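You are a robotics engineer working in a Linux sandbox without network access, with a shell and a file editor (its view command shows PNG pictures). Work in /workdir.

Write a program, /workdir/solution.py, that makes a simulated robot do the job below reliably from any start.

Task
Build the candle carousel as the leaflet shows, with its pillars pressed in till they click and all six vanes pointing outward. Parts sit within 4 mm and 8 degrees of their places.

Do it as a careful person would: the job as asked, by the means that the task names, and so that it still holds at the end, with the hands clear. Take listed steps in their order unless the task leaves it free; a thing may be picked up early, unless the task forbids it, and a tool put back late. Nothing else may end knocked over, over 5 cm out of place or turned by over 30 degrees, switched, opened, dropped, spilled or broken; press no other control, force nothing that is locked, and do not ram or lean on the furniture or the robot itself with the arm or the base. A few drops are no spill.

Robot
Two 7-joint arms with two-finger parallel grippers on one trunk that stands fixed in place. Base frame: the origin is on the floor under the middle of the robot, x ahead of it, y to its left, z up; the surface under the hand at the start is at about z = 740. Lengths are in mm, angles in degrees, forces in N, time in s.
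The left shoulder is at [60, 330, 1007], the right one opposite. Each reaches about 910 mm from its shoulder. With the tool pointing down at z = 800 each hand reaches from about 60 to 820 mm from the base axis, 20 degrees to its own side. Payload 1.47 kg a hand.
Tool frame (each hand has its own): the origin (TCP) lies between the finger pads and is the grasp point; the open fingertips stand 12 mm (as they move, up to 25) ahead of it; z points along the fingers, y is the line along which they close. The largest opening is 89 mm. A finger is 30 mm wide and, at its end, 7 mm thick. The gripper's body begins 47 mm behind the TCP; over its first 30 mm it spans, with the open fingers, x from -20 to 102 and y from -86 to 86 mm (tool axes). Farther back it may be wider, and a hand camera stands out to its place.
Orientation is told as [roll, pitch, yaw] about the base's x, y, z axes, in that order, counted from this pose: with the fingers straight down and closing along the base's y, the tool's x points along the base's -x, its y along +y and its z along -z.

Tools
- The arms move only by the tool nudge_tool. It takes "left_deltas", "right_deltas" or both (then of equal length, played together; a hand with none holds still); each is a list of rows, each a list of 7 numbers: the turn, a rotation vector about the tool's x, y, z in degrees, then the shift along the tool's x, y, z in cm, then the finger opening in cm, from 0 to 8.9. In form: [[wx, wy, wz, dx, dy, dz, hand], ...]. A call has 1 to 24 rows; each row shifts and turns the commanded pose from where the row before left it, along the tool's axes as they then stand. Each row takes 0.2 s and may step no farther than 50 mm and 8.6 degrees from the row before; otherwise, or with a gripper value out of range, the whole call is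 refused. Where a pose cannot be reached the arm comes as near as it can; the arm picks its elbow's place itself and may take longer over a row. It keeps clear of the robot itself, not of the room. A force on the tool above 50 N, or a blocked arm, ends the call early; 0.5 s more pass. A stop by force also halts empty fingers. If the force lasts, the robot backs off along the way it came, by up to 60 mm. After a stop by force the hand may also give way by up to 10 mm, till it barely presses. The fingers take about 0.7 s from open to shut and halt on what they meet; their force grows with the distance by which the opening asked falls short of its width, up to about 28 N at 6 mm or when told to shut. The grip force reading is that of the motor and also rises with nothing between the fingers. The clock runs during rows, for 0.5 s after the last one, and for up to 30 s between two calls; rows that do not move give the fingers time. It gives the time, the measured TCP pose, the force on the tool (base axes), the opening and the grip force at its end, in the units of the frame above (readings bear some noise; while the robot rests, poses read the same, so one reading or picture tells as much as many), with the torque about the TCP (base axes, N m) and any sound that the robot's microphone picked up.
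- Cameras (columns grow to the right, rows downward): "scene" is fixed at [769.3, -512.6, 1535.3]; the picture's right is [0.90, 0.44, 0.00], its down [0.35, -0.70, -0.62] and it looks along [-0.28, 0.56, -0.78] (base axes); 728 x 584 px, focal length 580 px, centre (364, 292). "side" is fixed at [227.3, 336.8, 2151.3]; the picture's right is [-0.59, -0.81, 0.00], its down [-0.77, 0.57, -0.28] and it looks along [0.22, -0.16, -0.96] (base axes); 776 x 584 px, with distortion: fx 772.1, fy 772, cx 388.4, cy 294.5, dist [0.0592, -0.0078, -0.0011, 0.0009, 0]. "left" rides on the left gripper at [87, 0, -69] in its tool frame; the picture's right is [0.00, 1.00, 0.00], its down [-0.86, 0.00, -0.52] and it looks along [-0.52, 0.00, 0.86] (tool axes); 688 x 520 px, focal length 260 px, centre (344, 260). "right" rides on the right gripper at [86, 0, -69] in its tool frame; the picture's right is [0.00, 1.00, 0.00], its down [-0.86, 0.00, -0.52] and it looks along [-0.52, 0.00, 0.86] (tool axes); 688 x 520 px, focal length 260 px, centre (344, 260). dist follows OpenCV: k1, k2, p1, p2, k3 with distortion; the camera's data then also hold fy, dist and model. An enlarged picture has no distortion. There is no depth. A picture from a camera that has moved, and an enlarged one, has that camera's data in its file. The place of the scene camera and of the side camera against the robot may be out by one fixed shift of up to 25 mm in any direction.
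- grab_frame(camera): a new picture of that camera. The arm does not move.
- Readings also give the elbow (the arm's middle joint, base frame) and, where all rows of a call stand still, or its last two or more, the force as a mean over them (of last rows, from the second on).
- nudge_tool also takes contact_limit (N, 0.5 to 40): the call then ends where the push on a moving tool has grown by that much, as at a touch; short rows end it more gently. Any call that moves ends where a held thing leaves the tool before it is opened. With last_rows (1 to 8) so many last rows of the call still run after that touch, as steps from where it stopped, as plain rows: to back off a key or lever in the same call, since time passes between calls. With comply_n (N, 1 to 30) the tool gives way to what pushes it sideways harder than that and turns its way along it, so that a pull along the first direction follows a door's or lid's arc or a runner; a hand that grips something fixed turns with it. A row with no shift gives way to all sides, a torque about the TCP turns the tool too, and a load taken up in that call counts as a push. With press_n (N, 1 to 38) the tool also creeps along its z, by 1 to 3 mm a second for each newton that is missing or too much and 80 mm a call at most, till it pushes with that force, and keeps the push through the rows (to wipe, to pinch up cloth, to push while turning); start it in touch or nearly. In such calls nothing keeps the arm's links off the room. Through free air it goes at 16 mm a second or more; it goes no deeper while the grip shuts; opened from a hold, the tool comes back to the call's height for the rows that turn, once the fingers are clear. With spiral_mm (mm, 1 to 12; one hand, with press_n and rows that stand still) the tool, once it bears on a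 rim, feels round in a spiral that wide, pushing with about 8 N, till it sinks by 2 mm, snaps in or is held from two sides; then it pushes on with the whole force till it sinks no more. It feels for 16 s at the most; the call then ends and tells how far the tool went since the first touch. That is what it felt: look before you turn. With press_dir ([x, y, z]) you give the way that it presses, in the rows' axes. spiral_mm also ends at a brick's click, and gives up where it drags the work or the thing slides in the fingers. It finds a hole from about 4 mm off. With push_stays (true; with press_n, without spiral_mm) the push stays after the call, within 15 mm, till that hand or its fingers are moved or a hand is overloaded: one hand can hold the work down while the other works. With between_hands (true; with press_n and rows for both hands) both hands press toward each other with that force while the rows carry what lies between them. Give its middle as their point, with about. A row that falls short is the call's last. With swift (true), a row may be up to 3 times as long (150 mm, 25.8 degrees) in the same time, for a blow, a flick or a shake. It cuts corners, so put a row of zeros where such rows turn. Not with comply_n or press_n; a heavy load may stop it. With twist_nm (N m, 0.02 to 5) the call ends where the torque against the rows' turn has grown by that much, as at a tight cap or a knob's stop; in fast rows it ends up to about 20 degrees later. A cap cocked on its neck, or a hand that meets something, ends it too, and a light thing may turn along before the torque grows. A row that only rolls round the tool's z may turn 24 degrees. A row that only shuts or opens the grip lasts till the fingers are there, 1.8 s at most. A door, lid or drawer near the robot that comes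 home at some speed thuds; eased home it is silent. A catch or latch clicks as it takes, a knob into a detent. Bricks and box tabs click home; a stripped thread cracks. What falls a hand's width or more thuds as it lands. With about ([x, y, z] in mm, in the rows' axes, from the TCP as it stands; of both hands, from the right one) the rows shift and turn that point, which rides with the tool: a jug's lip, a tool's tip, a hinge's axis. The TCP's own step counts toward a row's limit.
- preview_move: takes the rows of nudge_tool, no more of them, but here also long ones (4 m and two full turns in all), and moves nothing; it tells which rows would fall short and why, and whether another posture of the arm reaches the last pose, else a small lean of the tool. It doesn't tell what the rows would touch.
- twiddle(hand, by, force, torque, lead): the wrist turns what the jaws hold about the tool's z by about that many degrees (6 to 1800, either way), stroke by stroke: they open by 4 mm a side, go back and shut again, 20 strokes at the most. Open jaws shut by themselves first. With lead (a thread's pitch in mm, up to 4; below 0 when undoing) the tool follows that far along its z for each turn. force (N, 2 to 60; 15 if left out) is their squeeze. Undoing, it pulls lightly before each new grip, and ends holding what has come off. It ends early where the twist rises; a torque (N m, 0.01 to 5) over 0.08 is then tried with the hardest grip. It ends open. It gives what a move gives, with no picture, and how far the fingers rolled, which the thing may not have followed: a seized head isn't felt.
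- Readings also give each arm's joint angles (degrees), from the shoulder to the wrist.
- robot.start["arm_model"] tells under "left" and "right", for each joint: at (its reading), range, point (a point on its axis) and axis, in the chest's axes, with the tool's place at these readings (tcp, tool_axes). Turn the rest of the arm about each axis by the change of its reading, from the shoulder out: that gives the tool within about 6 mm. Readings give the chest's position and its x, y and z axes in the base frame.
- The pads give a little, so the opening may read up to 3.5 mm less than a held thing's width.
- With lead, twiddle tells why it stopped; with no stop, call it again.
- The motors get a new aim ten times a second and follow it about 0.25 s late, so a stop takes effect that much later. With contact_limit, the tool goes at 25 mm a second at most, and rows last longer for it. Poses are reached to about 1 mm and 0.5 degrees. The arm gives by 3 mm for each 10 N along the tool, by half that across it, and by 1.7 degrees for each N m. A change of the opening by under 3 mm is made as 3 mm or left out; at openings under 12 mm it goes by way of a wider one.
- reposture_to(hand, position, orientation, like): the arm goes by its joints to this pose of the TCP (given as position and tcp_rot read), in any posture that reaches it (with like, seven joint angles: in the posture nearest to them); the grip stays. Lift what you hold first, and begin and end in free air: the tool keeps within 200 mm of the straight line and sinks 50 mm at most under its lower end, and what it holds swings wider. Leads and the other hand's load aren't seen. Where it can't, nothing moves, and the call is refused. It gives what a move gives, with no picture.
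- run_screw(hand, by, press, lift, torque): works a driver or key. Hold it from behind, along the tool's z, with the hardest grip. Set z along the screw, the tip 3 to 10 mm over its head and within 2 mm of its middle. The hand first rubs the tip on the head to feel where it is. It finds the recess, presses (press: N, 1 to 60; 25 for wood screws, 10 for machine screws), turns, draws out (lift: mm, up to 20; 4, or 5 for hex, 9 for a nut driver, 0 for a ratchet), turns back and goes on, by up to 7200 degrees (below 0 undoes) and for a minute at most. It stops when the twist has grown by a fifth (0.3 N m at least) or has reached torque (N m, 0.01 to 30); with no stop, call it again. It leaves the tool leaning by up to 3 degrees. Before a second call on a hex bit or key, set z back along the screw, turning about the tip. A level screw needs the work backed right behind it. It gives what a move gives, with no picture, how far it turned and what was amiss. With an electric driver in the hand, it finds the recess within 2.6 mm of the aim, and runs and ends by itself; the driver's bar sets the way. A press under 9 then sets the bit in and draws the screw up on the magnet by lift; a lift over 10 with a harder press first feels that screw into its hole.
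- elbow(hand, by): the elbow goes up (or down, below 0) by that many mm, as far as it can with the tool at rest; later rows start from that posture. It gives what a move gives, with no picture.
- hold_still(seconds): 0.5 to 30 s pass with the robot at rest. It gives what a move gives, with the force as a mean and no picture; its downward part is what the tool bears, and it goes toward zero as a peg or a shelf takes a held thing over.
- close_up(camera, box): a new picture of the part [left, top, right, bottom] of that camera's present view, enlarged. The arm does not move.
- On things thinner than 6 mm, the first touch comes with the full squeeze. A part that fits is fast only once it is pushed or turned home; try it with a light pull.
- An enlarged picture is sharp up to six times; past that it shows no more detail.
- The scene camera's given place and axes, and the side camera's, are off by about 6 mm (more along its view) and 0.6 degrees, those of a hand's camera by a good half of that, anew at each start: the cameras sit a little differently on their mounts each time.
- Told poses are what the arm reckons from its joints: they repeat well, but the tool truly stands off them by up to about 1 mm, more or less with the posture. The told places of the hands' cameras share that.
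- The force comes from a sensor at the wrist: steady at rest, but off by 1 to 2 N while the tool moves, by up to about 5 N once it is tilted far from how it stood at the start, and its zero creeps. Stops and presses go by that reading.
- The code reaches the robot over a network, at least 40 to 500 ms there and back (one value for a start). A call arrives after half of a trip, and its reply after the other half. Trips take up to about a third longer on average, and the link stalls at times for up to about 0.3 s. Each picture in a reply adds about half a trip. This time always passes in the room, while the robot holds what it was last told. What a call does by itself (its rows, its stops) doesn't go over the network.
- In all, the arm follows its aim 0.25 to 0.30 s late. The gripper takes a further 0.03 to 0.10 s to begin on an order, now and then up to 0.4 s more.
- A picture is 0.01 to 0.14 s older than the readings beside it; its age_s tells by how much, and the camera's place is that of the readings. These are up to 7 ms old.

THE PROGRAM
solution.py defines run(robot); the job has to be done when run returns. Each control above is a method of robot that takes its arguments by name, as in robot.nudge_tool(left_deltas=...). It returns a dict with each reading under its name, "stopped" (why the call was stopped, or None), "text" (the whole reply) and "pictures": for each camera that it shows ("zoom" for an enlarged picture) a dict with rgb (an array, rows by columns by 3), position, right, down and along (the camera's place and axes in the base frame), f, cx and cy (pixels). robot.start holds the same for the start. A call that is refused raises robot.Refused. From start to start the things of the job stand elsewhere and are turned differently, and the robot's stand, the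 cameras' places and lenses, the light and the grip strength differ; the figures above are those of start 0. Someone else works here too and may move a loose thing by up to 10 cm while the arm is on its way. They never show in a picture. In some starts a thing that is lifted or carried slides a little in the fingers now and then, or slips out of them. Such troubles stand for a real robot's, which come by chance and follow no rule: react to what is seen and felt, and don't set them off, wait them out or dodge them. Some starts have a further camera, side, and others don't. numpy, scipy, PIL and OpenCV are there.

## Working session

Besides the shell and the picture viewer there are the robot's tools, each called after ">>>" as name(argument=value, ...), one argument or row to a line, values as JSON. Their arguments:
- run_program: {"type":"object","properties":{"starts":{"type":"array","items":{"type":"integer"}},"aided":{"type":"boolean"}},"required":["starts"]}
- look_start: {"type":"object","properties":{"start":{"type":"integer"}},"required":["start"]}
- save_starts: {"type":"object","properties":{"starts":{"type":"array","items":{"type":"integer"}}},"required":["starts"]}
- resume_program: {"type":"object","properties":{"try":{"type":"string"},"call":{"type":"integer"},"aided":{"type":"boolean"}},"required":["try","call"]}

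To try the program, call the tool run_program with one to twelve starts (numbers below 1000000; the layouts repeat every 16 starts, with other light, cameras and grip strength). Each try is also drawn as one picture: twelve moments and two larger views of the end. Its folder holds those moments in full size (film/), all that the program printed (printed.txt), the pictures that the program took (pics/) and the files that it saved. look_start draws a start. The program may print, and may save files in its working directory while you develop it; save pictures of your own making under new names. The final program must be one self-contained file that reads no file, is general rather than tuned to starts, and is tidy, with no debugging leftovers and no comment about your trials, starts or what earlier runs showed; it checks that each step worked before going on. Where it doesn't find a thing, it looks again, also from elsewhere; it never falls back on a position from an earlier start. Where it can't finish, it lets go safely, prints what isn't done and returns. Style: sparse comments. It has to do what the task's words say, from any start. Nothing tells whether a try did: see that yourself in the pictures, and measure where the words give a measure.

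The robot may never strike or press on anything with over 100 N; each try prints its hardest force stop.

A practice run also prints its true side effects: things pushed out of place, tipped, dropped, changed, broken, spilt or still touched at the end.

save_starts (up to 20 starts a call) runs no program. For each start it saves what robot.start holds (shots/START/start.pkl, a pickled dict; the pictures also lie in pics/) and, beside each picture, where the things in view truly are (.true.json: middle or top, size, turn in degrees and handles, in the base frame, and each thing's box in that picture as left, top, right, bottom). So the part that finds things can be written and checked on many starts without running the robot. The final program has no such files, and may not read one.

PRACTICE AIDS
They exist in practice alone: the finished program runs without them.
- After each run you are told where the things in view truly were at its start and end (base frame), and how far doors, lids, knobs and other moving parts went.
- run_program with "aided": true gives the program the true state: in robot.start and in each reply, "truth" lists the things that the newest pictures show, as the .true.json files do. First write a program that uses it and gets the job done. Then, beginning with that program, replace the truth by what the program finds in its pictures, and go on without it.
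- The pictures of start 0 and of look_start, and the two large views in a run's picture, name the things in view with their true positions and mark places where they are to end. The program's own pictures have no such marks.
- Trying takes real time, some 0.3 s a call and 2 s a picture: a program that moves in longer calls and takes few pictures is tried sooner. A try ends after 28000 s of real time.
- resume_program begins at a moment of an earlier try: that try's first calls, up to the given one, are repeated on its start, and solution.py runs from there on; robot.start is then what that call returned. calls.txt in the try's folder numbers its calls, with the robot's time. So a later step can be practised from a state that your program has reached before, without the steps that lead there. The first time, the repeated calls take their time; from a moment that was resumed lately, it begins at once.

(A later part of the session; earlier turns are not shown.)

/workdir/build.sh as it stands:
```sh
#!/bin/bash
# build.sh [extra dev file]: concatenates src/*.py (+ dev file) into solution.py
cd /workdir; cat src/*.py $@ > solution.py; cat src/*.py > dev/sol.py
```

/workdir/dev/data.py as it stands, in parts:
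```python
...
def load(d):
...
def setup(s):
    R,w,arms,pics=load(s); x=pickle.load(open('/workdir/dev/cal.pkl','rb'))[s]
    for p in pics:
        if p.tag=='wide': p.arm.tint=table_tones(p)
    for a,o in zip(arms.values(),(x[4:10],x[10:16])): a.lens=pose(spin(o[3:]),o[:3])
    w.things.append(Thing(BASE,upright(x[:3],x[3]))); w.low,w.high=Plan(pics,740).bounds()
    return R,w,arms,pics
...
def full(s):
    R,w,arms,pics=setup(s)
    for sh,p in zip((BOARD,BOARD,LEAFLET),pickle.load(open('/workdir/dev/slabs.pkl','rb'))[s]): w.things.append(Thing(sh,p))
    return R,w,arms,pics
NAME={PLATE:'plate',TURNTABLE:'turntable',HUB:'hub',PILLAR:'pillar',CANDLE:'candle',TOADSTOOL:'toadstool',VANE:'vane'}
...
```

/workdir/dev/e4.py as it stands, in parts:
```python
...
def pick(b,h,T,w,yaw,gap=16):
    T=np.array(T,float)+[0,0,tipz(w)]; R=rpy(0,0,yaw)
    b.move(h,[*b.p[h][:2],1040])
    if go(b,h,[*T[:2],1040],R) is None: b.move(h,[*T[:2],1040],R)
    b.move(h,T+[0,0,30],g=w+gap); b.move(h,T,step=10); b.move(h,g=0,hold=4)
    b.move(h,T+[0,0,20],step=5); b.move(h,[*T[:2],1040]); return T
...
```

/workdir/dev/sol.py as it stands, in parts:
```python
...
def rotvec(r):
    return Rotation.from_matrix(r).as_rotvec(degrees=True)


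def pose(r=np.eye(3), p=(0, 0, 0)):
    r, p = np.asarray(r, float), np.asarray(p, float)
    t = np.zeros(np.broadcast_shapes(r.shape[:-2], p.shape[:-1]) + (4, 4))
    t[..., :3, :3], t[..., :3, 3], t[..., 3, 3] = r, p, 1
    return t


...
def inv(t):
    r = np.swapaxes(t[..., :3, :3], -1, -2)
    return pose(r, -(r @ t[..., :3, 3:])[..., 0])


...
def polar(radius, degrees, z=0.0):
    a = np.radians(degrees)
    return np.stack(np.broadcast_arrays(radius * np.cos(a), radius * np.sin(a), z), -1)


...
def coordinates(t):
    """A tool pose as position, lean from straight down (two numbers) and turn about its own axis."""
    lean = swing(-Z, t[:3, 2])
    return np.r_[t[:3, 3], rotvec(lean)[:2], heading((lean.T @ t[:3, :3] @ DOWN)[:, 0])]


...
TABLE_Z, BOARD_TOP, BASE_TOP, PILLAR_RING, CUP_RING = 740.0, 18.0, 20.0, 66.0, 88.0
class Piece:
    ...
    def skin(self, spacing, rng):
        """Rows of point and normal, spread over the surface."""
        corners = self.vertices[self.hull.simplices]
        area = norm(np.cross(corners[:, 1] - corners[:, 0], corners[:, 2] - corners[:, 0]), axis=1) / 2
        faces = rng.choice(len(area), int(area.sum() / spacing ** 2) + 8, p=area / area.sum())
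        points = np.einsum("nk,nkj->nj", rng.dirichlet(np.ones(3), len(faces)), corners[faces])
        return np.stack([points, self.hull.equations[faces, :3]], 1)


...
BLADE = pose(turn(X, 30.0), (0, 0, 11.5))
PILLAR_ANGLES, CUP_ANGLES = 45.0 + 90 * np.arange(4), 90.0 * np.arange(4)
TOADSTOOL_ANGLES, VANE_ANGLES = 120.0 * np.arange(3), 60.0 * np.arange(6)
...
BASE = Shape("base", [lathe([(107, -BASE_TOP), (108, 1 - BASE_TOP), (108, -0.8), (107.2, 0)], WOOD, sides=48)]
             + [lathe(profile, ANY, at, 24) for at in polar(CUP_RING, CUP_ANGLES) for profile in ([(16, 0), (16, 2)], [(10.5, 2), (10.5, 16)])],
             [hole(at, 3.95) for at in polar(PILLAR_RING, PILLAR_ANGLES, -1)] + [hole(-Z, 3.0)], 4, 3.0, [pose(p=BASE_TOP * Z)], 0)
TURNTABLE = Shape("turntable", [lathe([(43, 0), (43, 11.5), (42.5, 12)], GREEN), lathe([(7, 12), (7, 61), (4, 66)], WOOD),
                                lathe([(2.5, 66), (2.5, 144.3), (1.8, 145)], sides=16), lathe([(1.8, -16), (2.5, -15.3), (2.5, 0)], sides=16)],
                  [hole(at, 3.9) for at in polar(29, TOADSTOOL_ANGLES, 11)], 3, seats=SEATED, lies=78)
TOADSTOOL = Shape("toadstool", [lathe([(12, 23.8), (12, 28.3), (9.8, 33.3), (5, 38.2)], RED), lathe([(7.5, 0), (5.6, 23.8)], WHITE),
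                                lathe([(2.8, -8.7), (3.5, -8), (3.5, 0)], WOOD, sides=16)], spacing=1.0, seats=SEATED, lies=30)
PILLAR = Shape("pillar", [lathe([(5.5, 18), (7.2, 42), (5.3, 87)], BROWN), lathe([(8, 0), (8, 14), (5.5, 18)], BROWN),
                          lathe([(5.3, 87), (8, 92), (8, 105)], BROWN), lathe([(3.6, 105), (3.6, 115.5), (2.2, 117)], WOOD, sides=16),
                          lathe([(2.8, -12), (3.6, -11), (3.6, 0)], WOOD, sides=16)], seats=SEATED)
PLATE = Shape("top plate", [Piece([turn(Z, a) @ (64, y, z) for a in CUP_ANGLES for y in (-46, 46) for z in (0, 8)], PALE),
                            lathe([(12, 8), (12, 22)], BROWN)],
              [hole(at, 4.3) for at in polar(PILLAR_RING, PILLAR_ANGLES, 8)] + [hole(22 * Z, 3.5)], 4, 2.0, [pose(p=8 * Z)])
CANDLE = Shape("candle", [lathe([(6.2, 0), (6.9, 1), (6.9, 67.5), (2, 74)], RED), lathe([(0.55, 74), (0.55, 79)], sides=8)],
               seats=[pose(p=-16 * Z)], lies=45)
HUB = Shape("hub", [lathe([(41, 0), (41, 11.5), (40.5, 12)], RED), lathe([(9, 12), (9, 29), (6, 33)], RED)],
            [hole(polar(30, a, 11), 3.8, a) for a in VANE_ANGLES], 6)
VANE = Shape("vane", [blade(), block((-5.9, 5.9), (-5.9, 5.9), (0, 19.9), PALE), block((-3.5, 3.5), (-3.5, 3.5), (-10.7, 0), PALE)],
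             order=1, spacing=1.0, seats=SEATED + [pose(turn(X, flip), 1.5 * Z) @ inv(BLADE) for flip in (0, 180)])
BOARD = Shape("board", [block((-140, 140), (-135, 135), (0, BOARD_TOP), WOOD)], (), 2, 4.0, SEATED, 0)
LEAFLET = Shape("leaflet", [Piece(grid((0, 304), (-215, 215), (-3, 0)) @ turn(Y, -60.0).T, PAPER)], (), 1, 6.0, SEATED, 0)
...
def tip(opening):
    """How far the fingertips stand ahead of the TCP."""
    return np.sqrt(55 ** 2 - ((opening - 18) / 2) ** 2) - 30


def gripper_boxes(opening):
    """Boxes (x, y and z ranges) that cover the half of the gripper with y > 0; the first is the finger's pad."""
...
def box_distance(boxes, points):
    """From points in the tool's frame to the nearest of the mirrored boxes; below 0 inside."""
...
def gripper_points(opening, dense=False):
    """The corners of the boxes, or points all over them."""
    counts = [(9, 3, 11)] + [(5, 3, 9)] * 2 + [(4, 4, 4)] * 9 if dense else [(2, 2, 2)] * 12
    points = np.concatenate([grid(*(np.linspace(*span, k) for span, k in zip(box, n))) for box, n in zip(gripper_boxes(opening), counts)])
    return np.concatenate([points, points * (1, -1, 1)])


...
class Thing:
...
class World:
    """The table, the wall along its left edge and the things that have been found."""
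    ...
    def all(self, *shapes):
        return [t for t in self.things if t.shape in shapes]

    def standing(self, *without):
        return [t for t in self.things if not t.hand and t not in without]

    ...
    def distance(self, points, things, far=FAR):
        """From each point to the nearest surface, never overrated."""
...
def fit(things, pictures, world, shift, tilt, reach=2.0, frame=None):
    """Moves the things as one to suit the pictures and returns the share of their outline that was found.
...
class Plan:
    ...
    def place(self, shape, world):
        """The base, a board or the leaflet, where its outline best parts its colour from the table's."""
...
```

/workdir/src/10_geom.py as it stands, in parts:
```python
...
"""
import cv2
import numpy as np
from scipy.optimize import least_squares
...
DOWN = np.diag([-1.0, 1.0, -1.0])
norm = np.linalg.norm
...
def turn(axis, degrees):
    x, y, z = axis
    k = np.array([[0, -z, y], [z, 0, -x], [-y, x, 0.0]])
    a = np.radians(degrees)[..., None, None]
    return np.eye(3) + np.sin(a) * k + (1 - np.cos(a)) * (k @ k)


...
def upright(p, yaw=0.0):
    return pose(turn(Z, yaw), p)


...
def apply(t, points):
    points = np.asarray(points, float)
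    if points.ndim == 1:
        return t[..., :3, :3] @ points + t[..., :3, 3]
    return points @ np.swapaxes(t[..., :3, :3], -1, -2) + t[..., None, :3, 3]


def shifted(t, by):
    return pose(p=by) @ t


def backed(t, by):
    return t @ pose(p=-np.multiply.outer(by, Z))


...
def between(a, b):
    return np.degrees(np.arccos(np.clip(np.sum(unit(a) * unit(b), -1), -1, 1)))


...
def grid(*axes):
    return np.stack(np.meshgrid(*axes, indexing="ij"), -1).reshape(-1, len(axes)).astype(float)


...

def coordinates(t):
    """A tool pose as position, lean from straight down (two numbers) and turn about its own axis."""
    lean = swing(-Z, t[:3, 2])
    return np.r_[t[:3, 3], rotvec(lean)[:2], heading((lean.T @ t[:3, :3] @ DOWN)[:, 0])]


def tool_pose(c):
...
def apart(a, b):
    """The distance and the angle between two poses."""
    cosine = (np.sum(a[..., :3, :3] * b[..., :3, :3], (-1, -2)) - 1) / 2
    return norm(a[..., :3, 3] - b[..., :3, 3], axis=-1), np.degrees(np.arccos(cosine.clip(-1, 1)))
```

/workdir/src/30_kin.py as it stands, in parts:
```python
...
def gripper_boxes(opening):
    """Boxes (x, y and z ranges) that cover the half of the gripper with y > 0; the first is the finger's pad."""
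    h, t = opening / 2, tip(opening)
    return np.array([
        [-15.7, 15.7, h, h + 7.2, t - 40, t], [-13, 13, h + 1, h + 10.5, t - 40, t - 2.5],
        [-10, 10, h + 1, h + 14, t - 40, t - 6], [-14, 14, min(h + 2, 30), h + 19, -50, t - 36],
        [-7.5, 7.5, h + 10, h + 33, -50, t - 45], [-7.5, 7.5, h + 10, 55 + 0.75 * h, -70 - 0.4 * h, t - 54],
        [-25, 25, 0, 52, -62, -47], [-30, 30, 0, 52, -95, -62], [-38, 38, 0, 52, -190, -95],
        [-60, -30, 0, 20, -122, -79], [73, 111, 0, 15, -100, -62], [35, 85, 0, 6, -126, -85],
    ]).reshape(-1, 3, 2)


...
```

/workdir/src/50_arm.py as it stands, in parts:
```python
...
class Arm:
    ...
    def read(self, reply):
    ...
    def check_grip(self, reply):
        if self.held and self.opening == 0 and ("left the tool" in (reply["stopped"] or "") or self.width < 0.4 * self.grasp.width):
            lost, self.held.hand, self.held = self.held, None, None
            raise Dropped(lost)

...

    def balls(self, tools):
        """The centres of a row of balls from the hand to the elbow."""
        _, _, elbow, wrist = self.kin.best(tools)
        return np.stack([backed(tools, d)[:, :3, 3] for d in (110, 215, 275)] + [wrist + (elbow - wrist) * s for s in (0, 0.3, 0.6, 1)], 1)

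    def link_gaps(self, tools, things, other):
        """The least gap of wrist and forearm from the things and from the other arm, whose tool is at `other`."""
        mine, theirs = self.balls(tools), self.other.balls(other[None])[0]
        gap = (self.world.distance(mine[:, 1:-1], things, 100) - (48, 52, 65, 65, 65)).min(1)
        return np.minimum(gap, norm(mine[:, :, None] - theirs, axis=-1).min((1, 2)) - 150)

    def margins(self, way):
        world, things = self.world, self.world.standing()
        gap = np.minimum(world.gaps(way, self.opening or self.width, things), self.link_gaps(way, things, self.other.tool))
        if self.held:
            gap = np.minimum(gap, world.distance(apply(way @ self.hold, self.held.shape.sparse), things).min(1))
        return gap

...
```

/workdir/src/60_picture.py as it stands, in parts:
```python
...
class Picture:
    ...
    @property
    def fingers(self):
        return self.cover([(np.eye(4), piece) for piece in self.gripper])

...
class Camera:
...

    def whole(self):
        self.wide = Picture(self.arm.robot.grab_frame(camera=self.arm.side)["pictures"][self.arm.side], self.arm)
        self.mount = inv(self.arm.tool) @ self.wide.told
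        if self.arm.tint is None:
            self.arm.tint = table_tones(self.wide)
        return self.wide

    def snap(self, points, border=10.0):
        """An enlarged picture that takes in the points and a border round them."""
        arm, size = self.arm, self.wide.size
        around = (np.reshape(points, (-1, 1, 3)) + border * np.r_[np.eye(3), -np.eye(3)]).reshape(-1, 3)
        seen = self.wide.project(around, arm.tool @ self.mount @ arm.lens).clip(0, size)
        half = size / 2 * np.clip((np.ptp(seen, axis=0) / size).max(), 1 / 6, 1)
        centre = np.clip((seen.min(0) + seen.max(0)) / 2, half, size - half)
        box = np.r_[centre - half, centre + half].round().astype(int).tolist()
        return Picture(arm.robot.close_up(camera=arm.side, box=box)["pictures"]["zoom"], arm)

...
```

```bash
cd /workdir/dev && cat > t9.py <<'EOF'
from data import *
C=pickle.load(open('cal.pkl','rb'))
for s in (5,2,14,0):
    R,w,arms,pics=setup(s); b=w.things[0]; print(s,C[s][4:])
    for p in pics:
        if p.tag!='cal': continue
        c=Thing(BASE,b.pose); q=fit([c],[p],World(),3,1,2.5)
        d=inv(p.tool)@c.pose@inv(b.pose)@p.tool
        print('  ',p.arm.side,'%.2f'%q,c.pose[:3,3]-b.pose[:3,3],rotvec(c.pose[:3,:3]@b.pose[:3,:3].T),coordinates(p.tool)[3:].round(),p.f,p.entry['shot']['age_s'],(inv(p.tool)@p.told)[:3,3])
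EOF
python t9.py | cut -c1-170
```

```text
5 [-0.39 -5.12  1.71 -0.8  -0.47  0.58 -0.06 -0.98  2.46 -0.31 -0.47  0.72]
   left 0.86 [-0.93  0.23  0.03] [ 0.48 -0.54  0.11] [-0.  0. 20.] 465.3 0.032 [ 86.88   0.66 -71.55]
   left 0.90 [-0.12  0.03  0.31] [ 0.71 -0.2   0.1 ] [-45.   0. 100.] 711.9 0.034 [ 86.78   1.17 -70.52]
   left 0.87 [-0.09  1.1  -0.45] [0.59 0.82 0.26] [ 15.   0. 140.] 470.2 0.05 [ 86.8    0.96 -70.5 ]
   left 0.88 [0.31 0.61 0.08] [-0.04  0.48 -0.28] [  -0.  -45. -120.] 646.2 0.025 [ 86.65   1.39 -70.41]
   left 0.83 [-0.59  0.21 -0.2 ] [-0.48  0.56  0.07] [ -21.   21. -160.] 479.0 0.052 [ 86.6   1.2 -70.5]
   right 0.93 [ 0.08 -0.42 -0.8 ] [ 0.17  0.09 -0.02] [ -0.   0. -40.] 471.5 0.052 [ 89.14   0.08 -68.7 ]
   right 0.90 [ 0.98 -0.3   0.47] [ 0.11  0.37 -0.08] [  30.   -0. -160.] 647.4 0.023 [ 88.27   0.53 -69.26]
   right 0.90 [ 0.34 -0.75  0.13] [ 0.33  0.26 -0.01] [ -0. -30. 100.] 447.2 0.031 [ 88.05   0.63 -69.39]
   right 0.92 [-0.43 -0.36 -0.19] [ 0.01 -0.04  0.07] [ -21.  -21. -140.] 658.8 0.019 [ 88.36   0.62 -68.99]
   right 0.91 [ 0.64 -0.38  0.26] [0.01 0.2  0.01] [ 21.  21. -80.] 468.9 0.033 [ 87.2    0.69 -69.37]
2 [-0.51 -1.88  4.62 -0.35  0.04 -0.21 -1.07  1.06 -3.94 -0.18 -0.35 -0.13]
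   left 0.89 [ 0.07  0.12 -0.05] [-0.07 -0.09 -0.02] [ 0.  0. 20.] 464.1 0.097 [ 86.82   1.09 -70.2 ]
   left 0.87 [ 0.04 -0.43  0.09] [ 0.16  0.12 -0.03] [-32.  32.  80.] 671.7 0.101 [ 86.87   1.04 -70.48]
   left 0.90 [ 0.19 -0.15  0.07] [-0.03  0.37 -0.08] [ -21.  -21. -140.] 457.8 0.1 [ 86.9    0.71 -70.25]
   left 0.87 [-0.42  0.1  -0.66] [ 0.35  0.18 -0.05] [ 30.   0. 180.] 652.1 0.098 [ 86.56   1.73 -69.92]
   left 0.86 [0.73 0.27 0.3 ] [ 0.05 -0.05  0.01] [  0. -45. 120.] 448.7 0.112 [ 86.57   0.98 -70.69]
   right 0.92 [-0.48  0.34 -1.04] [-0.6   0.15 -0.06] [  0.   0. -40.] 478.9 0.097 [ 88.19   0.2  -68.09]
   right 0.90 [ 0.13 -0.58 -0.36] [0.35 0.41 0.09] [  30.    0. -160.] 642.7 0.09 [ 88.41   0.66 -69.42]
   right 0.88 [-0.3   0.09 -0.09] [ 0.45 -0.08  0.35] [ -0. -45. 140.] 480.3 0.121 [ 88.25   0.49 -69.3 ]
   right 0.91 [0.26 1.17 0.97] [ 0.12  0.39 -0.21] [ -21.  -21. -140.] 659.4 0.112 [ 88.55   0.58 -69.67]
   right 0.90 [0.13 0.4  0.  ] [ 0.11 -0.57 -0.28] [11. 11. 60.] 464.1 0.101 [ 88.29   0.37 -69.51]
14 [ 1.48 -2.38  1.72 -0.13 -0.03  0.04 -2.55  4.17  6.43  0.08  0.21  0.05]
   left 0.87 [-0.14 -0.06 -0.07] [-0.37 -0.21 -0.09] [-0.  0. 20.] 461.7 0.036 [ 87.43   1.67 -69.2 ]
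   left 0.87 [-0.29 -0.49 -0.02] [ 0.46 -0.23 -0.18] [-30.  -0. 160.] 646.2 0.043 [ 86.88   1.21 -69.89]
   left 0.85 [-0.13 -0.45 -0.25] [ 0.5  -0.15  0.02] [ 21. -21. 140.] 453.2 0.039 [ 86.82   1.07 -70.41]
   left 0.87 [ 0.43 -0.12  0.12] [0.2  0.53 0.06] [  -0.  -45. -120.] 643.1 0.046 [ 86.58   1.25 -70.16]
   left 0.88 [-0.04 -0.64  0.34] [-0.4   0.08 -0.08] [-21.  21. -40.] 457.8 0.042 [ 86.54   1.41 -69.99]
   right 0.92 [-0.06  0.2  -0.12] [ 0.09 -0.04 -0.01] [ -0. -15. -60.] 454.7 0.046 [ 88.22   0.36 -69.41]
   right 0.93 [ 0.26  0.08 -0.05] [ 0.11  0.03 -0.  ] [  30.   -0. -160.] 640.1 0.042 [ 88.51   0.38 -69.54]
   right 0.91 [-0.46  0.22 -0.58] [ 0.11  0.02 -0.  ] [  0. -45. 140.] 481.6 0.033 [ 87.13   0.93 -69.75]
   right 0.92 [ 0.2   0.32 -0.18] [ 0.18 -0.01  0.04] [15.  0. 60.] 709.1 0.037 [ 88.34   0.35 -69.46]
   right 0.93 [ 0.02  0.35 -0.05] [0.01 0.03 0.03] [ -11.  -10. -140.] 471.5 0.026 [ 88.2    0.58 -69.47]
0 [-1.38  2.38 -2.17  0.05  0.38 -0.29 -2.03  3.22 -7.91  0.07 -0.27  0.11]
   left 0.94 [ 0.04  0.15 -0.18] [ 0.03 -0.15 -0.03] [ 0.  0. 20.] 465.7 0.037 [ 86.77   1.   -70.44]
   left 0.93 [-0.18  0.14 -0.16] [-0.12  0.12 -0.04] [-30.  -0. 160.] 645.1 0.026 [ 86.83   0.98 -70.44]
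   left 0.92 [0.04 0.01 0.09] [-0.16  0.06 -0.07] [   0.  -30. -100.] 447.8 0.039 [ 86.26   1.46 -70.26]
   left 0.91 [ 0.32  0.09 -0.56] [0.16 0.06 0.06] [ 21. -21. 140.] 661.8 0.035 [ 86.68   0.72 -70.2 ]
   left 0.93 [ 0.15 -0.05 -0.1 ] [ 0.    0.04 -0.  ] [-21.  21. 100.] 455.8 0.028 [ 85.78  -0.09 -70.81]
   right 0.88 [-0.34  0.09  0.06] [0.07 0.   0.  ] [  0. -16. -40.] 487.6 0.043 [ 87.82   0.47 -67.91]
   right 0.89 [-0.2   0.18 -0.07] [-0.08  0.04  0.04] [  30.    1. -140.] 655.6 0.019 [ 88.05   0.18 -68.81]
   right 0.83 [0.3  0.21 0.01] [-0.04  0.34  0.03] [  0. -45. 120.] 446.7 0.048 [ 87.95   0.43 -68.95]
   right 0.84 [-0.01  0.36 -0.72] [0.15 0.1  0.07] [15.  0. 80.] 687.2 0.036 [ 88.4    0.21 -68.48]
   right 0.90 [-0.02  0.04  0.42] [-0.04 -0.01  0.06] [ -21.  -21. -140.] 454.7 0.042 [ 87.91   0.79 -68.2 ]
```

```bash
cd /workdir/dev && cat > t9.py <<'EOF'
from data import *
R,w,arms,pics=setup(5)
k=0
for i,(n,kw,r,tag) in enumerate(R['log']):
    if n in('close_up',) and k<5:
        k+=1; a=R['log'][i-1][2]
        print(R['log'][i-1][0],a.get('clock'),a.get('left_position'),a.get('left_tcp_rot'),'->',{q:r[q] for q in r if q in('clock','left_position','left_tcp_rot')}, list(r) if k==1 else '')
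        b=[x for x in R['log'][i+1:] if 'left_position' in x[2]][0]; print('   next',b[0],b[2].get('clock'))
print(pics[3].entry['shot'])
EOF
python t9.py | cut -c1-420; grep -n "hold_still" -r ../runs/008_start2/calls.txt | head -3
```

```text
nudge_tool 9.7 [595.2, 36.5, 905.1] [0.0, 0.1, 20.1] -> {} ['stopped', '1.79 times; it has an f, cx and cy of its own']
   next nudge_tool 14.2
nudge_tool 14.2 [594.0, 181.9, 939.3] [9.7, 44.3, 103.7] -> {} 
   next nudge_tool 18.7
nudge_tool 18.7 [582.3, 3.9, 902.1] [-11.7, -9.6, 141.2] -> {} 
   next nudge_tool 23.6
nudge_tool 23.6 [432.6, 55.4, 930.5] [41.1, 20.5, -112.4] -> {} 
   next nudge_tool 27.5
nudge_tool 27.5 [630.9, 85.7, 888.6] [13.7, -27.3, -163.1] -> {} 
   next elbow 29.7
{'position': array([ 607.6,  171.4, 1049.8]), 'right': array([-0.99, -0.12,  0.12]), 'down': array([-0.14,  0.96, -0.23]), 'along': array([-0.09, -0.25, -0.97]), 'f': 711.9, 'cx': 356.3, 'cy': 373.8, 'age_s': 0.034}
41:41 89.4 s hold_still
```

```bash
cd /workdir
cat > src/80_grasps.py <<'EOF'


# ---------------------------------------------------------------- choosing grasps

Grasp = namedtuple("Grasp", "arm tool width cost")
APPROACH = np.array([0.0, 10, 22, 36, 50])


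def opening_for(width):
    return np.maximum(width + 9.0, 14.0)


def round_pinch(width, low, high, anchors, cost=0.0):
    return np.eye(4), width, np.outer(np.linspace(low, high, 12), Z), np.outer(anchors, Z), cost


class Grasps:
    """Tool poses in a shape's frame, a row for each kind and a column for each turn about its axis.

    A pinch is a frame whose y axis the fingers close along, the width there, the points that the pads can touch,
    the points to aim at and an extra cost. In its seat, the shape may be turned by any multiple of `period` columns.
    """

    def __init__(self, shape, *pinches, period=1):
        self.shape, self.period = shape, period
        tools, self.widths, self.costs = map(np.concatenate, zip(*(self.pinched(*pinch) for pinch in pinches)))
        _, self.typical, self.attitude = np.unique(tools[:, :3, :3].round(2) + 0, axis=0, return_index=True, return_inverse=True)
        self.tools = upright(np.zeros(3), np.arange(0, 360, 360 if shape is VANE else 15)) @ tools[:, None]

    def pinched(self, frame, width, patch, anchors, extra):
        shape, end = self.shape, tip(width)
        anchor, slant, flip, depth, side = grid(range(len(anchors)), range(0, 360, 15), (0, 180)[:1 + (shape is VANE)],
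                                                (2.5, 5, 8, 12, 18), (-11, -7, 0, 7, 11)).T
        tools = frame @ pose(turn(Y, slant) @ DOWN @ turn(Z, flip), anchors[anchor.astype(int)]) @ pose(p=np.c_[side, 0 * side, depth - end])
        on_pad = apply(inv(tools) @ frame, patch)
        inner = np.minimum(15.5 - np.abs(on_pad[..., 0]), 20 - np.abs(on_pad[..., 2] - end + 20))
        shares = (inner > 0) / ((inner > 0).sum(1, keepdims=True) + 1e-9)
        centre = np.einsum("nk,nkj->nj", shares, on_pad)
        spread = np.sqrt(np.sum(shares * np.sum((on_pad - centre[:, None]) ** 2, 2), 1))
        cost = extra + 5 * np.exp(-inner.max(1) / 4) + 3 * np.exp(-spread / 1.6) + (centre[:, 0] / 12) ** 2
        cost += (norm(apply(inv(tools), shape.middle) - centre, axis=1) / 70) ** 2
        keep = np.flatnonzero((inner.max(1) > 3) & (spread > 0.9))
        for opening, back, points, least in [(width + 1.6, 0, shape.sparse, 0.3), (width + 1.6, 0, shape.cloud[::2], 0.3)] + [
                (opening_for(width), back, shape.sparse, 2) for back in APPROACH[1:]]:
            keep = keep[box_distance(gripper_boxes(opening), apply(inv(backed(tools[keep], back)), points)).min(1) > least]
        return tools[keep], np.full(len(keep), width), cost[keep]


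@cache
def grasps_of(shape):
    blade_points = np.array([(x, 0, y * (4 + 0.25 * x)) for x in range(12, 67, 4) for y in (-0.9, -0.45, 0, 0.45, 0.9)])
    pinches = {
        TURNTABLE: [round_pinch(5.0, 70, 144, (85, 110, 130)), round_pinch(14.0, 14, 60, (35, 50), 1)],
        TOADSTOOL: [round_pinch(24.0, 23.8, 29.3, [26]), round_pinch(15.0, 0, 5, [2], 1.5)],
        PILLAR: [round_pinch(16.0, 92, 105, [98]), round_pinch(14.4, 34, 56, [45], 0.7), round_pinch(16.0, 0, 14, [7], 1)],
        PLATE: [round_pinch(24.0, 8, 22, [13, 15])],
        CANDLE: [round_pinch(13.8, 1, 67, (10, 30, 45, 58))],
        HUB: [round_pinch(18.0, 12, 29, (18, 22))],
        VANE: [(np.eye(4), 12.0, grid((-5, 0, 5), [0], np.arange(1, 20, 2)), np.outer((9, 14), Z), 0),
               (BLADE @ pose(turn(X, 90.0)), 2.0, blade_points, np.array([(32, 0, 0), (48, 0, 0), (58, 0, 0), (52, 0, 8), (52, 0, -8)]), 1.5)],
    }[shape]
    return Grasps(shape, *pinches, period=6 if shape is PLATE else 1)


def slant_of_view(tools, point):
    return between(point - apply(tools, (87, 0, -69)), -Z)


def strain_of(arm, tools, point, easy_lean=35.0):
    """How awkward tool poses are to reach and to look from; inf where they are out of the question."""
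    lean, cost = between(tools[:, :3, 2], -Z), np.full(len(tools), np.inf)
    slant, ok = slant_of_view(tools, point), lean < 2.1 * easy_lean
    if ok.any():
        cost[ok] = arm.kin.best(tools[ok])[0]
    return cost + (lean / easy_lean) ** 2 + (np.maximum(slant - 1.6 * easy_lean, 0) / 13) ** 2 + (np.maximum(25 - slant, 0) / 20) ** 2


def crowding_of(arm, tools, width, things, rise):
    """The cost of what stands near the gripper as it comes along its axis and rises with the part."""
    cost, ok = np.zeros(len(tools)), np.arange(len(tools))
    for way, slack in ((tools, 0), (backed(tools, 12), 0.5), (backed(tools, 30), 1), (shifted(tools, rise / 2 * Z), 0.5),
                       (backed(tools, 50), 3), (shifted(tools, rise * Z), 2)):
        gap = arm.world.gaps(way[ok], opening_for(width), things, 14.0) - slack
        cost[ok] = np.maximum(cost[ok], np.where(gap > 0.8, 11 * np.exp(-np.abs(gap) / 2.6), np.inf))
        ok = ok[np.isfinite(cost[ok])]
        if not len(ok):
            return cost
    for way in (tools[ok], backed(tools[ok], 50), shifted(tools[ok], rise * Z)):
        gap = arm.link_gaps(way, things, arm.other.home)
        cost[ok] += np.where(gap > 12, 2 * np.exp(-np.abs(gap) / 20), np.inf) + 0.2 * arm.kin.best(way)[0]
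    return cost


class Costs:
    """What each grasp costs an arm with the part at a pose; the crowding is only worked out where it is asked for."""

    def __init__(self, arm, part, at, rise, things):
        self.arm, self.rise, self.things, self.grasps = arm, rise, things, grasps_of(part.shape)
        self.tools = at @ self.grasps.tools
        typical = self.tools[self.grasps.typical]
        self.values = strain_of(arm, typical.reshape(-1, 4, 4), apply(at, part.shape.middle)).reshape(typical.shape[:2])[self.grasps.attitude]
        self.known = np.isinf(self.values)

    def settle(self, rows, columns):
        rows, columns = np.unique([rows, columns], axis=1)
        for width in np.unique(self.grasps.widths[rows]):
            new = ~self.known[rows, columns] & (self.grasps.widths[rows] == width)
            at = rows[new], columns[new]
            if new.any():
                self.values[at] += crowding_of(self.arm, self.tools[at], width, self.things, self.rise)
                self.known[at] = True

    def twins(self):
        """For each grasp, the column of the cheapest one that seats the part in the same way."""
        rows, period = len(self.values), self.grasps.period
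        best = self.values.reshape(rows, -1, period).argmin(1) * period + np.arange(period)
        return np.tile(best, self.values.shape[1] // period)

    def usable(self, most, rounds=4):
        """Rows, columns and costs of a spread of grasps that are known to be free."""
        rng, rows = np.random.default_rng(0), np.arange(len(self.values))
        for _ in range(rounds):
            columns = self.values.argmin(1)
            total = self.grasps.costs + self.values[rows, columns] + 3 * rng.random(len(rows))
            some = np.argsort(np.where(self.known[rows, columns], np.inf, total))[:2 * most]
            self.settle(some, columns[some])
        values = np.where(self.known, self.values, np.inf)
        total = self.grasps.costs + values.min(1)
        rank = np.argsort(np.argsort(total))
        crowd = ((self.grasps.attitude[:, None] == self.grasps.attitude) & (rank[:, None] > rank)).sum(1)
        some = np.argsort(total + 0.5 * crowd)[:min(most, np.isfinite(total).sum())]
        return some, values.argmin(1)[some], total[some]


def direct_grasp(pick, place, limit):
    """The cheapest grasp with which one hand both takes the part and seats it."""
    grasps = pick.grasps
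    while True:
        twins = place.twins()
        total = grasps.costs[:, None] + pick.values + np.take_along_axis(place.values, twins, 1)
        rows, columns = np.unravel_index(np.argsort(total, axis=None)[:90], total.shape)
        i, k = rows[0], columns[0]
        if total[i, k] >= limit:
            return None
        if pick.known[i, k] and place.known[i, twins[i, k]]:
            return Grasp(pick.arm, grasps.tools[i, k], grasps.widths[i], total[i, k])
        pick.settle(rows, columns)
        free = np.isfinite(pick.values[rows, columns])
        place.settle(rows[free], twins[rows, columns][free])


def hands_gap(mine, my_opening, theirs, their_opening, dense=False):
    return box_distance(gripper_boxes(my_opening), apply(inv(mine) @ theirs, gripper_points(their_opening, dense))).min(-1)


def clear_of_each_other(one, two):
    """The least gap between two grippers on one part, as each opens and draws back."""
    gaps = []
    for a, b in ((one, two), (two, one)):
        way = backed(a.tool, APPROACH)
        for opening, tools in ((opening_for(a.width), way), (a.width, way[:1])):
            gaps += [*hands_gap(tools, opening, b.tool, b.width, True), *hands_gap(b.tool, b.width, tools, opening, True)]
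    return min(gaps)


def meeting(shape, giver, taker, world):
    """The cost of the best pose in the air for passing the part, and that pose."""
    turns = pose(Rotation.random(1500, random_state=0).as_matrix())
    turns = turns @ pose(p=-shape.middle)
    gives, takes = (turns @ grasp.tool for grasp in (giver, taker))
    lean = sum((between(t[:, :3, 2], -Z) / 50) ** 2 - 2 * t[:, 1, 2] * -np.sign(g.arm.home[1, 3]) for t, g in ((gives, giver), (takes, taker)))
    turns = turns[np.argsort(lean)[:70]]
    spots = grid(max(world.low[0] + 110, 400) + np.array([0, 90]), (-150, 0, 150), world.table + np.array([130, 210, 290]))
    risk = (spots[:, 2] - world.table) / 120 + 2 * (norm((spots - world.all(BASE)[0].middle)[:, :2], axis=1) < 150)
    poses, things = shifted(turns[None], spots[:, None]).reshape(-1, 4, 4), world.standing()
    cost = np.repeat(risk, len(turns)) + sum(strain_of(g.arm, poses @ g.tool, apply(poses, shape.middle), 55.0) for g in (giver, taker))
    for i in np.argsort(cost)[:min(60, np.isfinite(cost).sum())]:
        ways = [backed(poses[i] @ g.tool, np.array([0.0, 110])) for g in (giver, taker)]
        if all(np.isfinite(g.arm.kin.best(way)[0]).all() and world.gaps(way, 35.0, things).min() > 20
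               and g.arm.link_gaps(way, things, other[0], True).min() > 5 for g, way, other in zip((giver, taker), ways, ways[::-1])):
            return cost[i], poses[i]
    return np.inf, None


def handover(givers, place, world):
    """The cheapest way for the other hand to take the part and seat it: cost, both grasps and the part's pose."""
    grasps, best = place.grasps, (np.inf, None, None, None)
    rows, columns, costs = place.usable(50)
    turns = np.arange(0, grasps.tools.shape[1], max(grasps.period, 3))
    takers = [Grasp(place.arm, grasps.tools[i, (k + j) % grasps.tools.shape[1]], grasps.widths[i], cost)
              for i, k, cost in zip(rows, columns, costs) for j in turns]
    pairs = []
    for giver in givers:
        for width in np.unique(grasps.widths[rows]):
            some = [t for t in takers if t.width == width and t.tool[:3, 2] @ giver.tool[:3, 2] < 0.05]
            if some:
                tools = np.array([t.tool for t in some])
                gaps = np.minimum(hands_gap(giver.tool, giver.width, tools, opening_for(width)), hands_gap(tools, opening_for(width), giver.tool, giver.width))
                pairs += [(giver.cost + t.cost + (between(t.tool[:3, 2], giver.tool[:3, 2]) / 75) ** 2 + 9 * np.exp(-gap / 4), giver, t)
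                          for t, gap in zip(some, gaps) if gap > 4]
    tried = []
    for _, giver, taker in sorted(pairs, key=lambda pair: pair[0])[:300]:
        relation = inv(giver.tool) @ taker.tool
        if len(tried) < (4 if best[1] else 14) and all(apart(relation, other)[1] > 25 for other in tried):
            gap = clear_of_each_other(giver, taker)
            if gap > 3:
                tried.append(relation)
                cost, at = meeting(grasps.shape, giver, taker, world)
                best = min(best, (giver.cost + taker.cost + 0.5 * cost + 9 * np.exp(-gap / 4), giver, taker, at), key=lambda plan: plan[0])
    return best
EOF
python - <<'EOF'
s=open('/workdir/src/10_geom.py').read()
s=s.replace('import cv2\n','from collections import namedtuple\nfrom functools import cache\n\nimport cv2\n',1).replace("\n\n\n\n\ndef coordinates","\n\n\ndef coordinates")
open('/workdir/src/10_geom.py','w').write(s)
s=open('/workdir/src/50_arm.py').read()
a=s.index("    def balls"); b=s.index("    def margins")
s=s[:a]+'''    def balls(self, tools):
        """The centres of a row of balls from the fingers to the elbow."""
        _, _, elbow, wrist = self.kin.best(tools)
        return np.stack([backed(tools, d)[:, :3, 3] for d in (5, 110, 215, 275)] + [wrist + (elbow - wrist) * s for s in (0, 0.3, 0.6, 1)], 1)

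    def link_gaps(self, tools, things, other, hands_meet=False):
        """The least gap of wrist and forearm from the things, and of the arm from the other, whose tool is at `other`."""
        mine, theirs = self.balls(tools), self.other.balls(other[None])[0]
        radii = np.array([-200 if hands_meet else 40] + [75] * 7)
        gap = (self.world.distance(mine[:, 2:-1], things, 130) - (48, 52, 65, 65, 65)).min(1)
        return np.minimum(gap, (norm(mine[:, :, None] - theirs, axis=-1) - radii - radii[:, None]).min((1, 2)))

'''+s[b:]
s=s.replace('''    def fingers(self''','''    def settle(self):
        self.check_grip(self.read(self.robot.hold_still(seconds=0.5)))

    def fingers(self''')
open('/workdir/src/50_arm.py','w').write(s)
s=open('/workdir/src/60_picture.py').read()
s=s.replace('''    def whole(self):
''','''    def whole(self):
        self.arm.settle()
''').replace('''        arm, size = self.arm, self.wide.size
''','''        arm, size = self.arm, self.wide.size
        arm.settle()
''')
open('/workdir/src/60_picture.py','w').write(s)
EOF
./build.sh; cd dev; export OPENBLAS_NUM_THREADS=1; python -c "
from data import *
for sh in NAME:
    t=time.time(); g=grasps_of(sh); print(sh.name,g.tools.shape,len(g.typical),'%.1fs'%(time.time()-t),[(w,(g.widths==w).sum(),g.costs[g.widths==w].min().round(1)) for w in np.unique(g.widths).tolist()])
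" | sed 's/np.int64//g;s/np.float64//g'; (python t7.py > t7.out 2>&1 &) 
```

```text
top plate (894, 24, 4, 4) 22 0.1s [(24.0, (894), (0.3))]
turntable (1538, 24, 4, 4) 24 0.3s [(5.0, (1009), (0.2)), (14.0, (529), (1.2))]
hub (681, 24, 4, 4) 20 0.1s [(18.0, (681), (0.2))]
pillar (1335, 24, 4, 4) 24 0.2s [(14.4, (390), (0.9)), (16.0, (945), (0.8))]
candle (2203, 24, 4, 4) 24 0.2s [(13.8, (2203), (0.1))]
toadstool (901, 24, 4, 4) 24 0.1s [(15.0, (315), (2.8)), (24.0, (586), (1.2))]
vane (5702, 1, 4, 4) 88 0.2s [(2.0, (4698), (1.6)), (12.0, (1004), (0.4))]
```

```bash
cd /workdir && python - <<'EOF'
s=open('src/80_grasps.py').read()
s=s.replace('''        return tools[keep], np.full''','''        keep = keep[cost[keep] < cost[keep].min() + 4]
        return tools[keep], np.full''')
s=s.replace("(-11, -7, 0, 7, 11)).T","(-11, -7, 0, 7, 11) if shape in (VANE, TOADSTOOL) else (-8, 0, 8)).T")
open('src/80_grasps.py','w').write(s)
EOF
cat > src/85_steps.py <<'EOF'


# ---------------------------------------------------------------- the leaflet's steps

# A shape, the shape that it sits on, its seats there, and how far it goes down from the first touch.
Step = namedtuple("Step", "shape parent seats depth")
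STEPS = [
    Step(TURNTABLE, BASE, [pose(p=2 * Z)], 14.0),
    Step(TOADSTOOL, TURNTABLE, pose(p=polar(29, TOADSTOOL_ANGLES, 12)), 8.7),
    Step(PILLAR, BASE, pose(p=polar(PILLAR_RING, PILLAR_ANGLES)), 12.0),
    Step(PLATE, BASE, [pose(p=105 * Z)], 42.0),
    Step(CANDLE, BASE, pose(p=polar(CUP_RING, CUP_ANGLES, 3)), 13.0),
    Step(HUB, BASE, [pose(p=130 * Z)], 17.0),
    Step(VANE, HUB, upright(polar(30, VANE_ANGLES, 12), VANE_ANGLES), 10.7),
]
EOF
./build.sh; cd dev; sleep 100; cat > t10.py <<'EOF'
from data import *
from multiprocessing import Pool
def desc(t): c=coordinates(t); return '%d'%between(t[:3,2],-Z)
def one(s):
    R,w,arms,pics=setup(s); by={x.name:x for x in (*NAME,BASE,BOARD,LEAFLET)}
    w.things=[Thing(by[n],p) for n,p in pickle.load(open('found%d.pkl'%s,'rb'))]; line='%d'%s
    for st in STEPS:
        parent=w.all(st.parent)[0]; seats=[parent.pose@x for x in st.seats]; parts=w.all(st.shape); t0=time.time(); line+='\n   %s'%st.shape.name[:5]
        def ease(i):
            ph=[Thing(st.shape,x) for j,x in enumerate(seats) if j!=i]
            return min(np.r_[Costs(a,parts[0],seats[i],st.depth+12,w.standing()+ph).usable(12,2)[2],99].min() for a in arms.values())
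        es=[ease(i) for i in range(len(seats))]
        for i in np.argsort(es)[::-1]:
            best=None
            for p in parts:
                for a in arms.values():
                    th=w.standing(p)
                    g=direct_grasp(Costs(a,p,p.pose,25,th),Costs(a,p,seats[i],st.depth+12,th),best[0].cost if best else 16)
                    if g: best=g,p
            if best:
                g,p=best; line+=' | %s%.1f w%d l%s'%(g.arm.side[0],g.cost,g.width,desc(p.pose@g.tool))
            else:
                plans=[]
                for p in parts:
                    for a in arms.values():
                        th=w.standing(p); pk=Costs(a,p,p.pose,25,th); gr=pk.grasps
                        givers=[Grasp(a,gr.tools[r,k],gr.widths[r],c) for r,k,c in zip(*pk.usable(50))]
                        if givers: plans.append((*handover(givers,Costs(a.other,p,seats[i],st.depth+12,th),w),p,len(givers),givers[0].cost))
                c,g,t,at,p,ng,gc=min(plans,key=lambda x:x[0]) if plans else (np.inf,None,None,None,parts[0],0,0)
                line+=' | HAND t%d '%between(p.pose[:3,2],Z)+('%s%.1f(%.1f+%.1f) w%d>%d l%s'%(g.arm.side[0],c,g.cost,t.cost,g.width,t.width,desc(p.pose@g.tool)) if g else 'NONE %d %.1f'%(ng,gc))
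            p.pose=seats[i]; parts.remove(p)
        line+=' %.0fs'%(time.time()-t0)
    return line
if __name__=='__main__':
    with Pool(2) as P:
        for l in P.imap(one,[int(a) for a in sys.argv[1:]] or range(16)): print(l,flush=True)
EOF
export OPENBLAS_NUM_THREADS=1; grep -c . t7.out; time timeout 450 python t10.py 0 15
```

```text
12
0
   turnt | l2.6 w5 l9 7s
   toads | l4.2 w24 l14 | l3.4 w24 l14 | r9.6 w24 l50 46s
   pilla | r1.9 w16 l14 | r1.6 w16 l0 | r3.1 w16 l14 | r2.0 w16 l14 33s
   top p | l1.1 w24 l0 2s
   candl | l2.3 w13 l0 | l1.5 w13 l14 | l2.1 w13 l14 | l1.5 w13 l14 78s
   hub | l1.0 w18 l0 3s
   vane | l4.1 w12 l14 | l10.1 w12 l29 | r11.6 w12 l45 | HAND t1 NONE 12 2.0 | HAND t30 NONE 0 0.0 | HAND t33 NONE 0 0.0 10s
15
   turnt | l1.5 w5 l14 9s
   toads | l5.4 w24 l13 | l3.1 w24 l14 | l3.2 w24 l14 70s
   pilla | l3.2 w16 l30 | r2.1 w16 l15 | l3.7 w16 l30 | r3.8 w16 l30 21s
   top p | l1.5 w24 l14 2s
   candl | l1.5 w13 l14 | l2.8 w13 l0 | l1.6 w13 l14 | l2.0 w13 l15 73s
   hub | l1.0 w18 l1 4s
   vane | l4.0 w12 l13 | l9.8 w12 l29 | l10.5 w12 l29 | l12.9 w12 l29 | r12.1 w12 l45 | HAND t1 NONE 40 1.8 9s
real	3m11.417s
user	5m21.368s
sys	0m1.322s
```

```bash
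cd /workdir && python - <<'EOF'
s=open('src/30_kin.py').read()
s=s.replace('''        [-15.7, 15.7, h, h + 7.2, t - 40, t], [-13, 13, h + 1, h + 10.5, t - 40, t - 2.5],
        [-10, 10, h + 1, h + 14, t - 40, t - 6], [-14''','''        [-15.4, 15.4, h, h + 7.2, t - 40, t], [-12, 12, h + 1, h + 10, t - 40, t - 3],
        [-8.5, 8.5, h + 1, h + 13.5, t - 40, t - 6.5], [-14''')
open('src/30_kin.py','w').write(s)
s=open('src/80_grasps.py').read()
s=s.replace('''def opening_for(width):
    return np.maximum(width + 9.0, 14.0)
''','''def opening_for(width, letting_go=False):
    return np.maximum(width + (4.5 if letting_go else 9.0), 14.0)
''')
s=s.replace("(-11, -7, 0, 7, 11) if shape in (VANE, TOADSTOOL) else (-8, 0, 8)).T","(-11, -7, -3, 0, 3, 7, 11) if width == 12 or shape is TOADSTOOL else (-8, 0, 8)).T")
a=s.index("def crowding_of"); b=s.index("    def twins")
s=s[:a]+'''def tightness(gap):
    return np.where(gap > 0.3, 8 * np.exp(-np.abs(gap) / 2.6), np.inf)


def crowding_of(arm, tools, opening, things, rise):
    """The cost of what stands near the gripper as it comes along its axis and rises with the part."""
    cost, ok = np.zeros(len(tools)), np.arange(len(tools))
    for way, slack in ((tools, 0), (backed(tools, 14), 0), (shifted(tools, rise / 2 * Z), 0), (backed(tools, 32), 1),
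                       (backed(tools, 50), 3), (shifted(tools, rise * Z), 2)):
        cost[ok] = np.maximum(cost[ok], tightness(arm.world.gaps(way[ok], opening, things, 12.0) - slack))
        ok = ok[np.isfinite(cost[ok])]
        if not len(ok):
            return cost
    way = np.concatenate([tools[ok], backed(tools[ok], 50), shifted(tools[ok], rise * Z)])
    gap = arm.link_gaps(way, things, arm.other.home)
    cost[ok] += (np.where(gap > 12, 2 * np.exp(-np.abs(gap) / 20), np.inf) + 0.15 * arm.kin.best(way)[0]).reshape(3, -1).sum(0)
    return cost


class Costs:
    """What each grasp costs an arm to take a part where it is, or to leave it at a seat.

    The costs are estimates from the fingertips alone, till they are settled.
    """

    def __init__(self, arm, part, seat=None, rise=25.0, phantoms=()):
        self.arm, self.rise, self.grasps = arm, rise, grasps_of(part.shape)
        at, grasps = part.pose if seat is None else seat, self.grasps
        self.things = [t for t in (*arm.world.standing(part), *phantoms) if norm(t.middle - at[:3, 3]) < t.shape.radius + 700]
        self.tools, self.openings = at @ grasps.tools, opening_for(grasps.widths, seat is not None)
        typical = self.tools[grasps.typical]
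        self.strain = strain_of(arm, typical.reshape(-1, 4, 4), apply(at, part.shape.middle)).reshape(typical.shape[:2])[grasps.attitude]
        self.values = self.strain + 0.8
        near = [t for t in self.things if arm.world.distance(apply(at, part.shape.sparse), [t], 45.0).min() < 45 and
                norm(t.middle - apply(at, part.shape.middle)) < t.shape.radius + part.shape.radius + 45]
        for opening in np.unique(self.openings):
            ok = np.isfinite(self.values) & (self.openings == opening)[:, None]
            tips = grid((-15.4, 15.4), (-opening / 2 - 7, -opening / 2, opening / 2, opening / 2 + 7), [tip(opening)])
            self.values[ok] += tightness(arm.world.distance(apply(self.tools[ok], tips), near, 12.0).min(1, initial=12))
        self.known = np.isinf(self.values)

    def settle(self, rows, columns):
        rows, columns = np.unique([rows, columns], axis=1)
        for opening in np.unique(self.openings[rows]):
            new = ~self.known[rows, columns] & (self.openings[rows] == opening)
            at = rows[new], columns[new]
            if new.any():
                self.values[at] = self.strain[at] + crowding_of(self.arm, self.tools[at], opening, self.things, self.rise)
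                self.known[at] = True

'''+s[b:]
s=s.replace('''        rows, columns = np.unravel_index(np.argsort(total, axis=None)[:90], total.shape)''','''        doubt = 0.04 * rounds * (~pick.known + 1.0 * ~np.take_along_axis(place.known, twins, 1))
        rows, columns = np.unravel_index(np.argsort(total + doubt, axis=None)[:60], total.shape)''').replace('''    grasps = pick.grasps
    while True:''','''    grasps = pick.grasps
    for rounds in range(100):''')
open('src/80_grasps.py','w').write(s)
s=open('dev/t10.py').read()
s=s.replace("Costs(a,parts[0],seats[i],st.depth+12,w.standing()+ph)","Costs(a,parts[0],seats[i],st.depth+12,ph)").replace("Costs(a,p,p.pose,25,th)","Costs(a,p)").replace(",st.depth+12,th)",",st.depth+12)")
s=s.replace("                    if g: best=g,p\n","                    if g: best=g,p\n                if best and best[0].cost<5: break\n")
open('dev/t10.py','w').write(s)
EOF
./build.sh; cd dev; export OPENBLAS_NUM_THREADS=1; sed 's/ [0-9.]*s / /g' t7.out | grep -v "plat 1.*turn 1.*hub 1.*cand 4.*toad 3.*pill 4.*vane 6"; timeout 400 python -c "
import cProfile,pstats,t10
cProfile.run('print(t10.one(0))','/tmp/prof'); pstats.Stats('/tmp/prof').sort_stats('cumtime').print_stats(16)" | cut -c1-190 | grep -v '^$'
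```

```text
0
   turnt | l2.8 w5 l9 1s
   toads | l5.0 w24 l14 | l3.5 w24 l14 | r9.4 w24 l50 6s
   pilla | r2.1 w16 l14 | r1.7 w16 l0 | r3.2 w16 l15 | l2.3 w16 l14 4s
   top p | l1.3 w24 l0 1s
   candl | l2.4 w13 l0 | l3.8 w13 l0 | l2.5 w13 l0 | l2.4 w13 l0 5s
   hub | l1.2 w18 l0 1s
   vane | r3.4 w12 l15 | r7.8 w12 l29 | l7.8 w12 l29 | HAND t1 NONE 49 1.4 | HAND t30 NONE 0 0.0 | HAND t33 NONE 0 0.0 7s
Sat Jan  2 02:30:02 2027    /tmp/prof
         7584682 function calls (7583544 primitive calls) in 25.622 seconds
   Ordered by: cumulative time
   List reduced from 412 to 16 due to restriction <16>
   ncalls  tottime  percall  cumtime  percall filename:lineno(function)
        1    0.000    0.000   25.622   25.622 {built-in method builtins.exec}
        1    0.003    0.003   25.622   25.622 <string>:1(<module>)
        1    0.004    0.004   25.619   25.619 /workdir/dev/t10.py:4(one)
      552    0.020    0.000   19.182    0.035 /workdir/dev/sol.py:1216(settle)
      425    0.042    0.000   19.071    0.045 /workdir/dev/sol.py:1179(crowding_of)
     1638    0.494    0.000   17.380    0.011 /workdir/dev/sol.py:460(gaps)
       66    0.031    0.000   11.862    0.180 /workdir/dev/sol.py:1247(direct_grasp)
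    48856   10.674    0.000   10.935    0.000 /workdir/dev/sol.py:305(box_distance)
3551/2447    0.003    0.000    8.445    0.003 {built-in method builtins.min}
       20    0.000    0.000    8.441    0.422 /workdir/dev/t10.py:9(ease)
       60    0.001    0.000    8.441    0.141 /workdir/dev/t10.py:11(<genexpr>)
       54    0.322    0.006    7.917    0.147 /workdir/dev/sol.py:1231(usable)
     6572    2.303    0.000    6.848    0.001 /workdir/dev/sol.py:446(distance)
      186    0.243    0.001    4.705    0.025 /workdir/dev/sol.py:1200(__init__)
   142832    3.590    0.000    3.590    0.000 {method 'reduce' of 'numpy.ufunc' objects}
```

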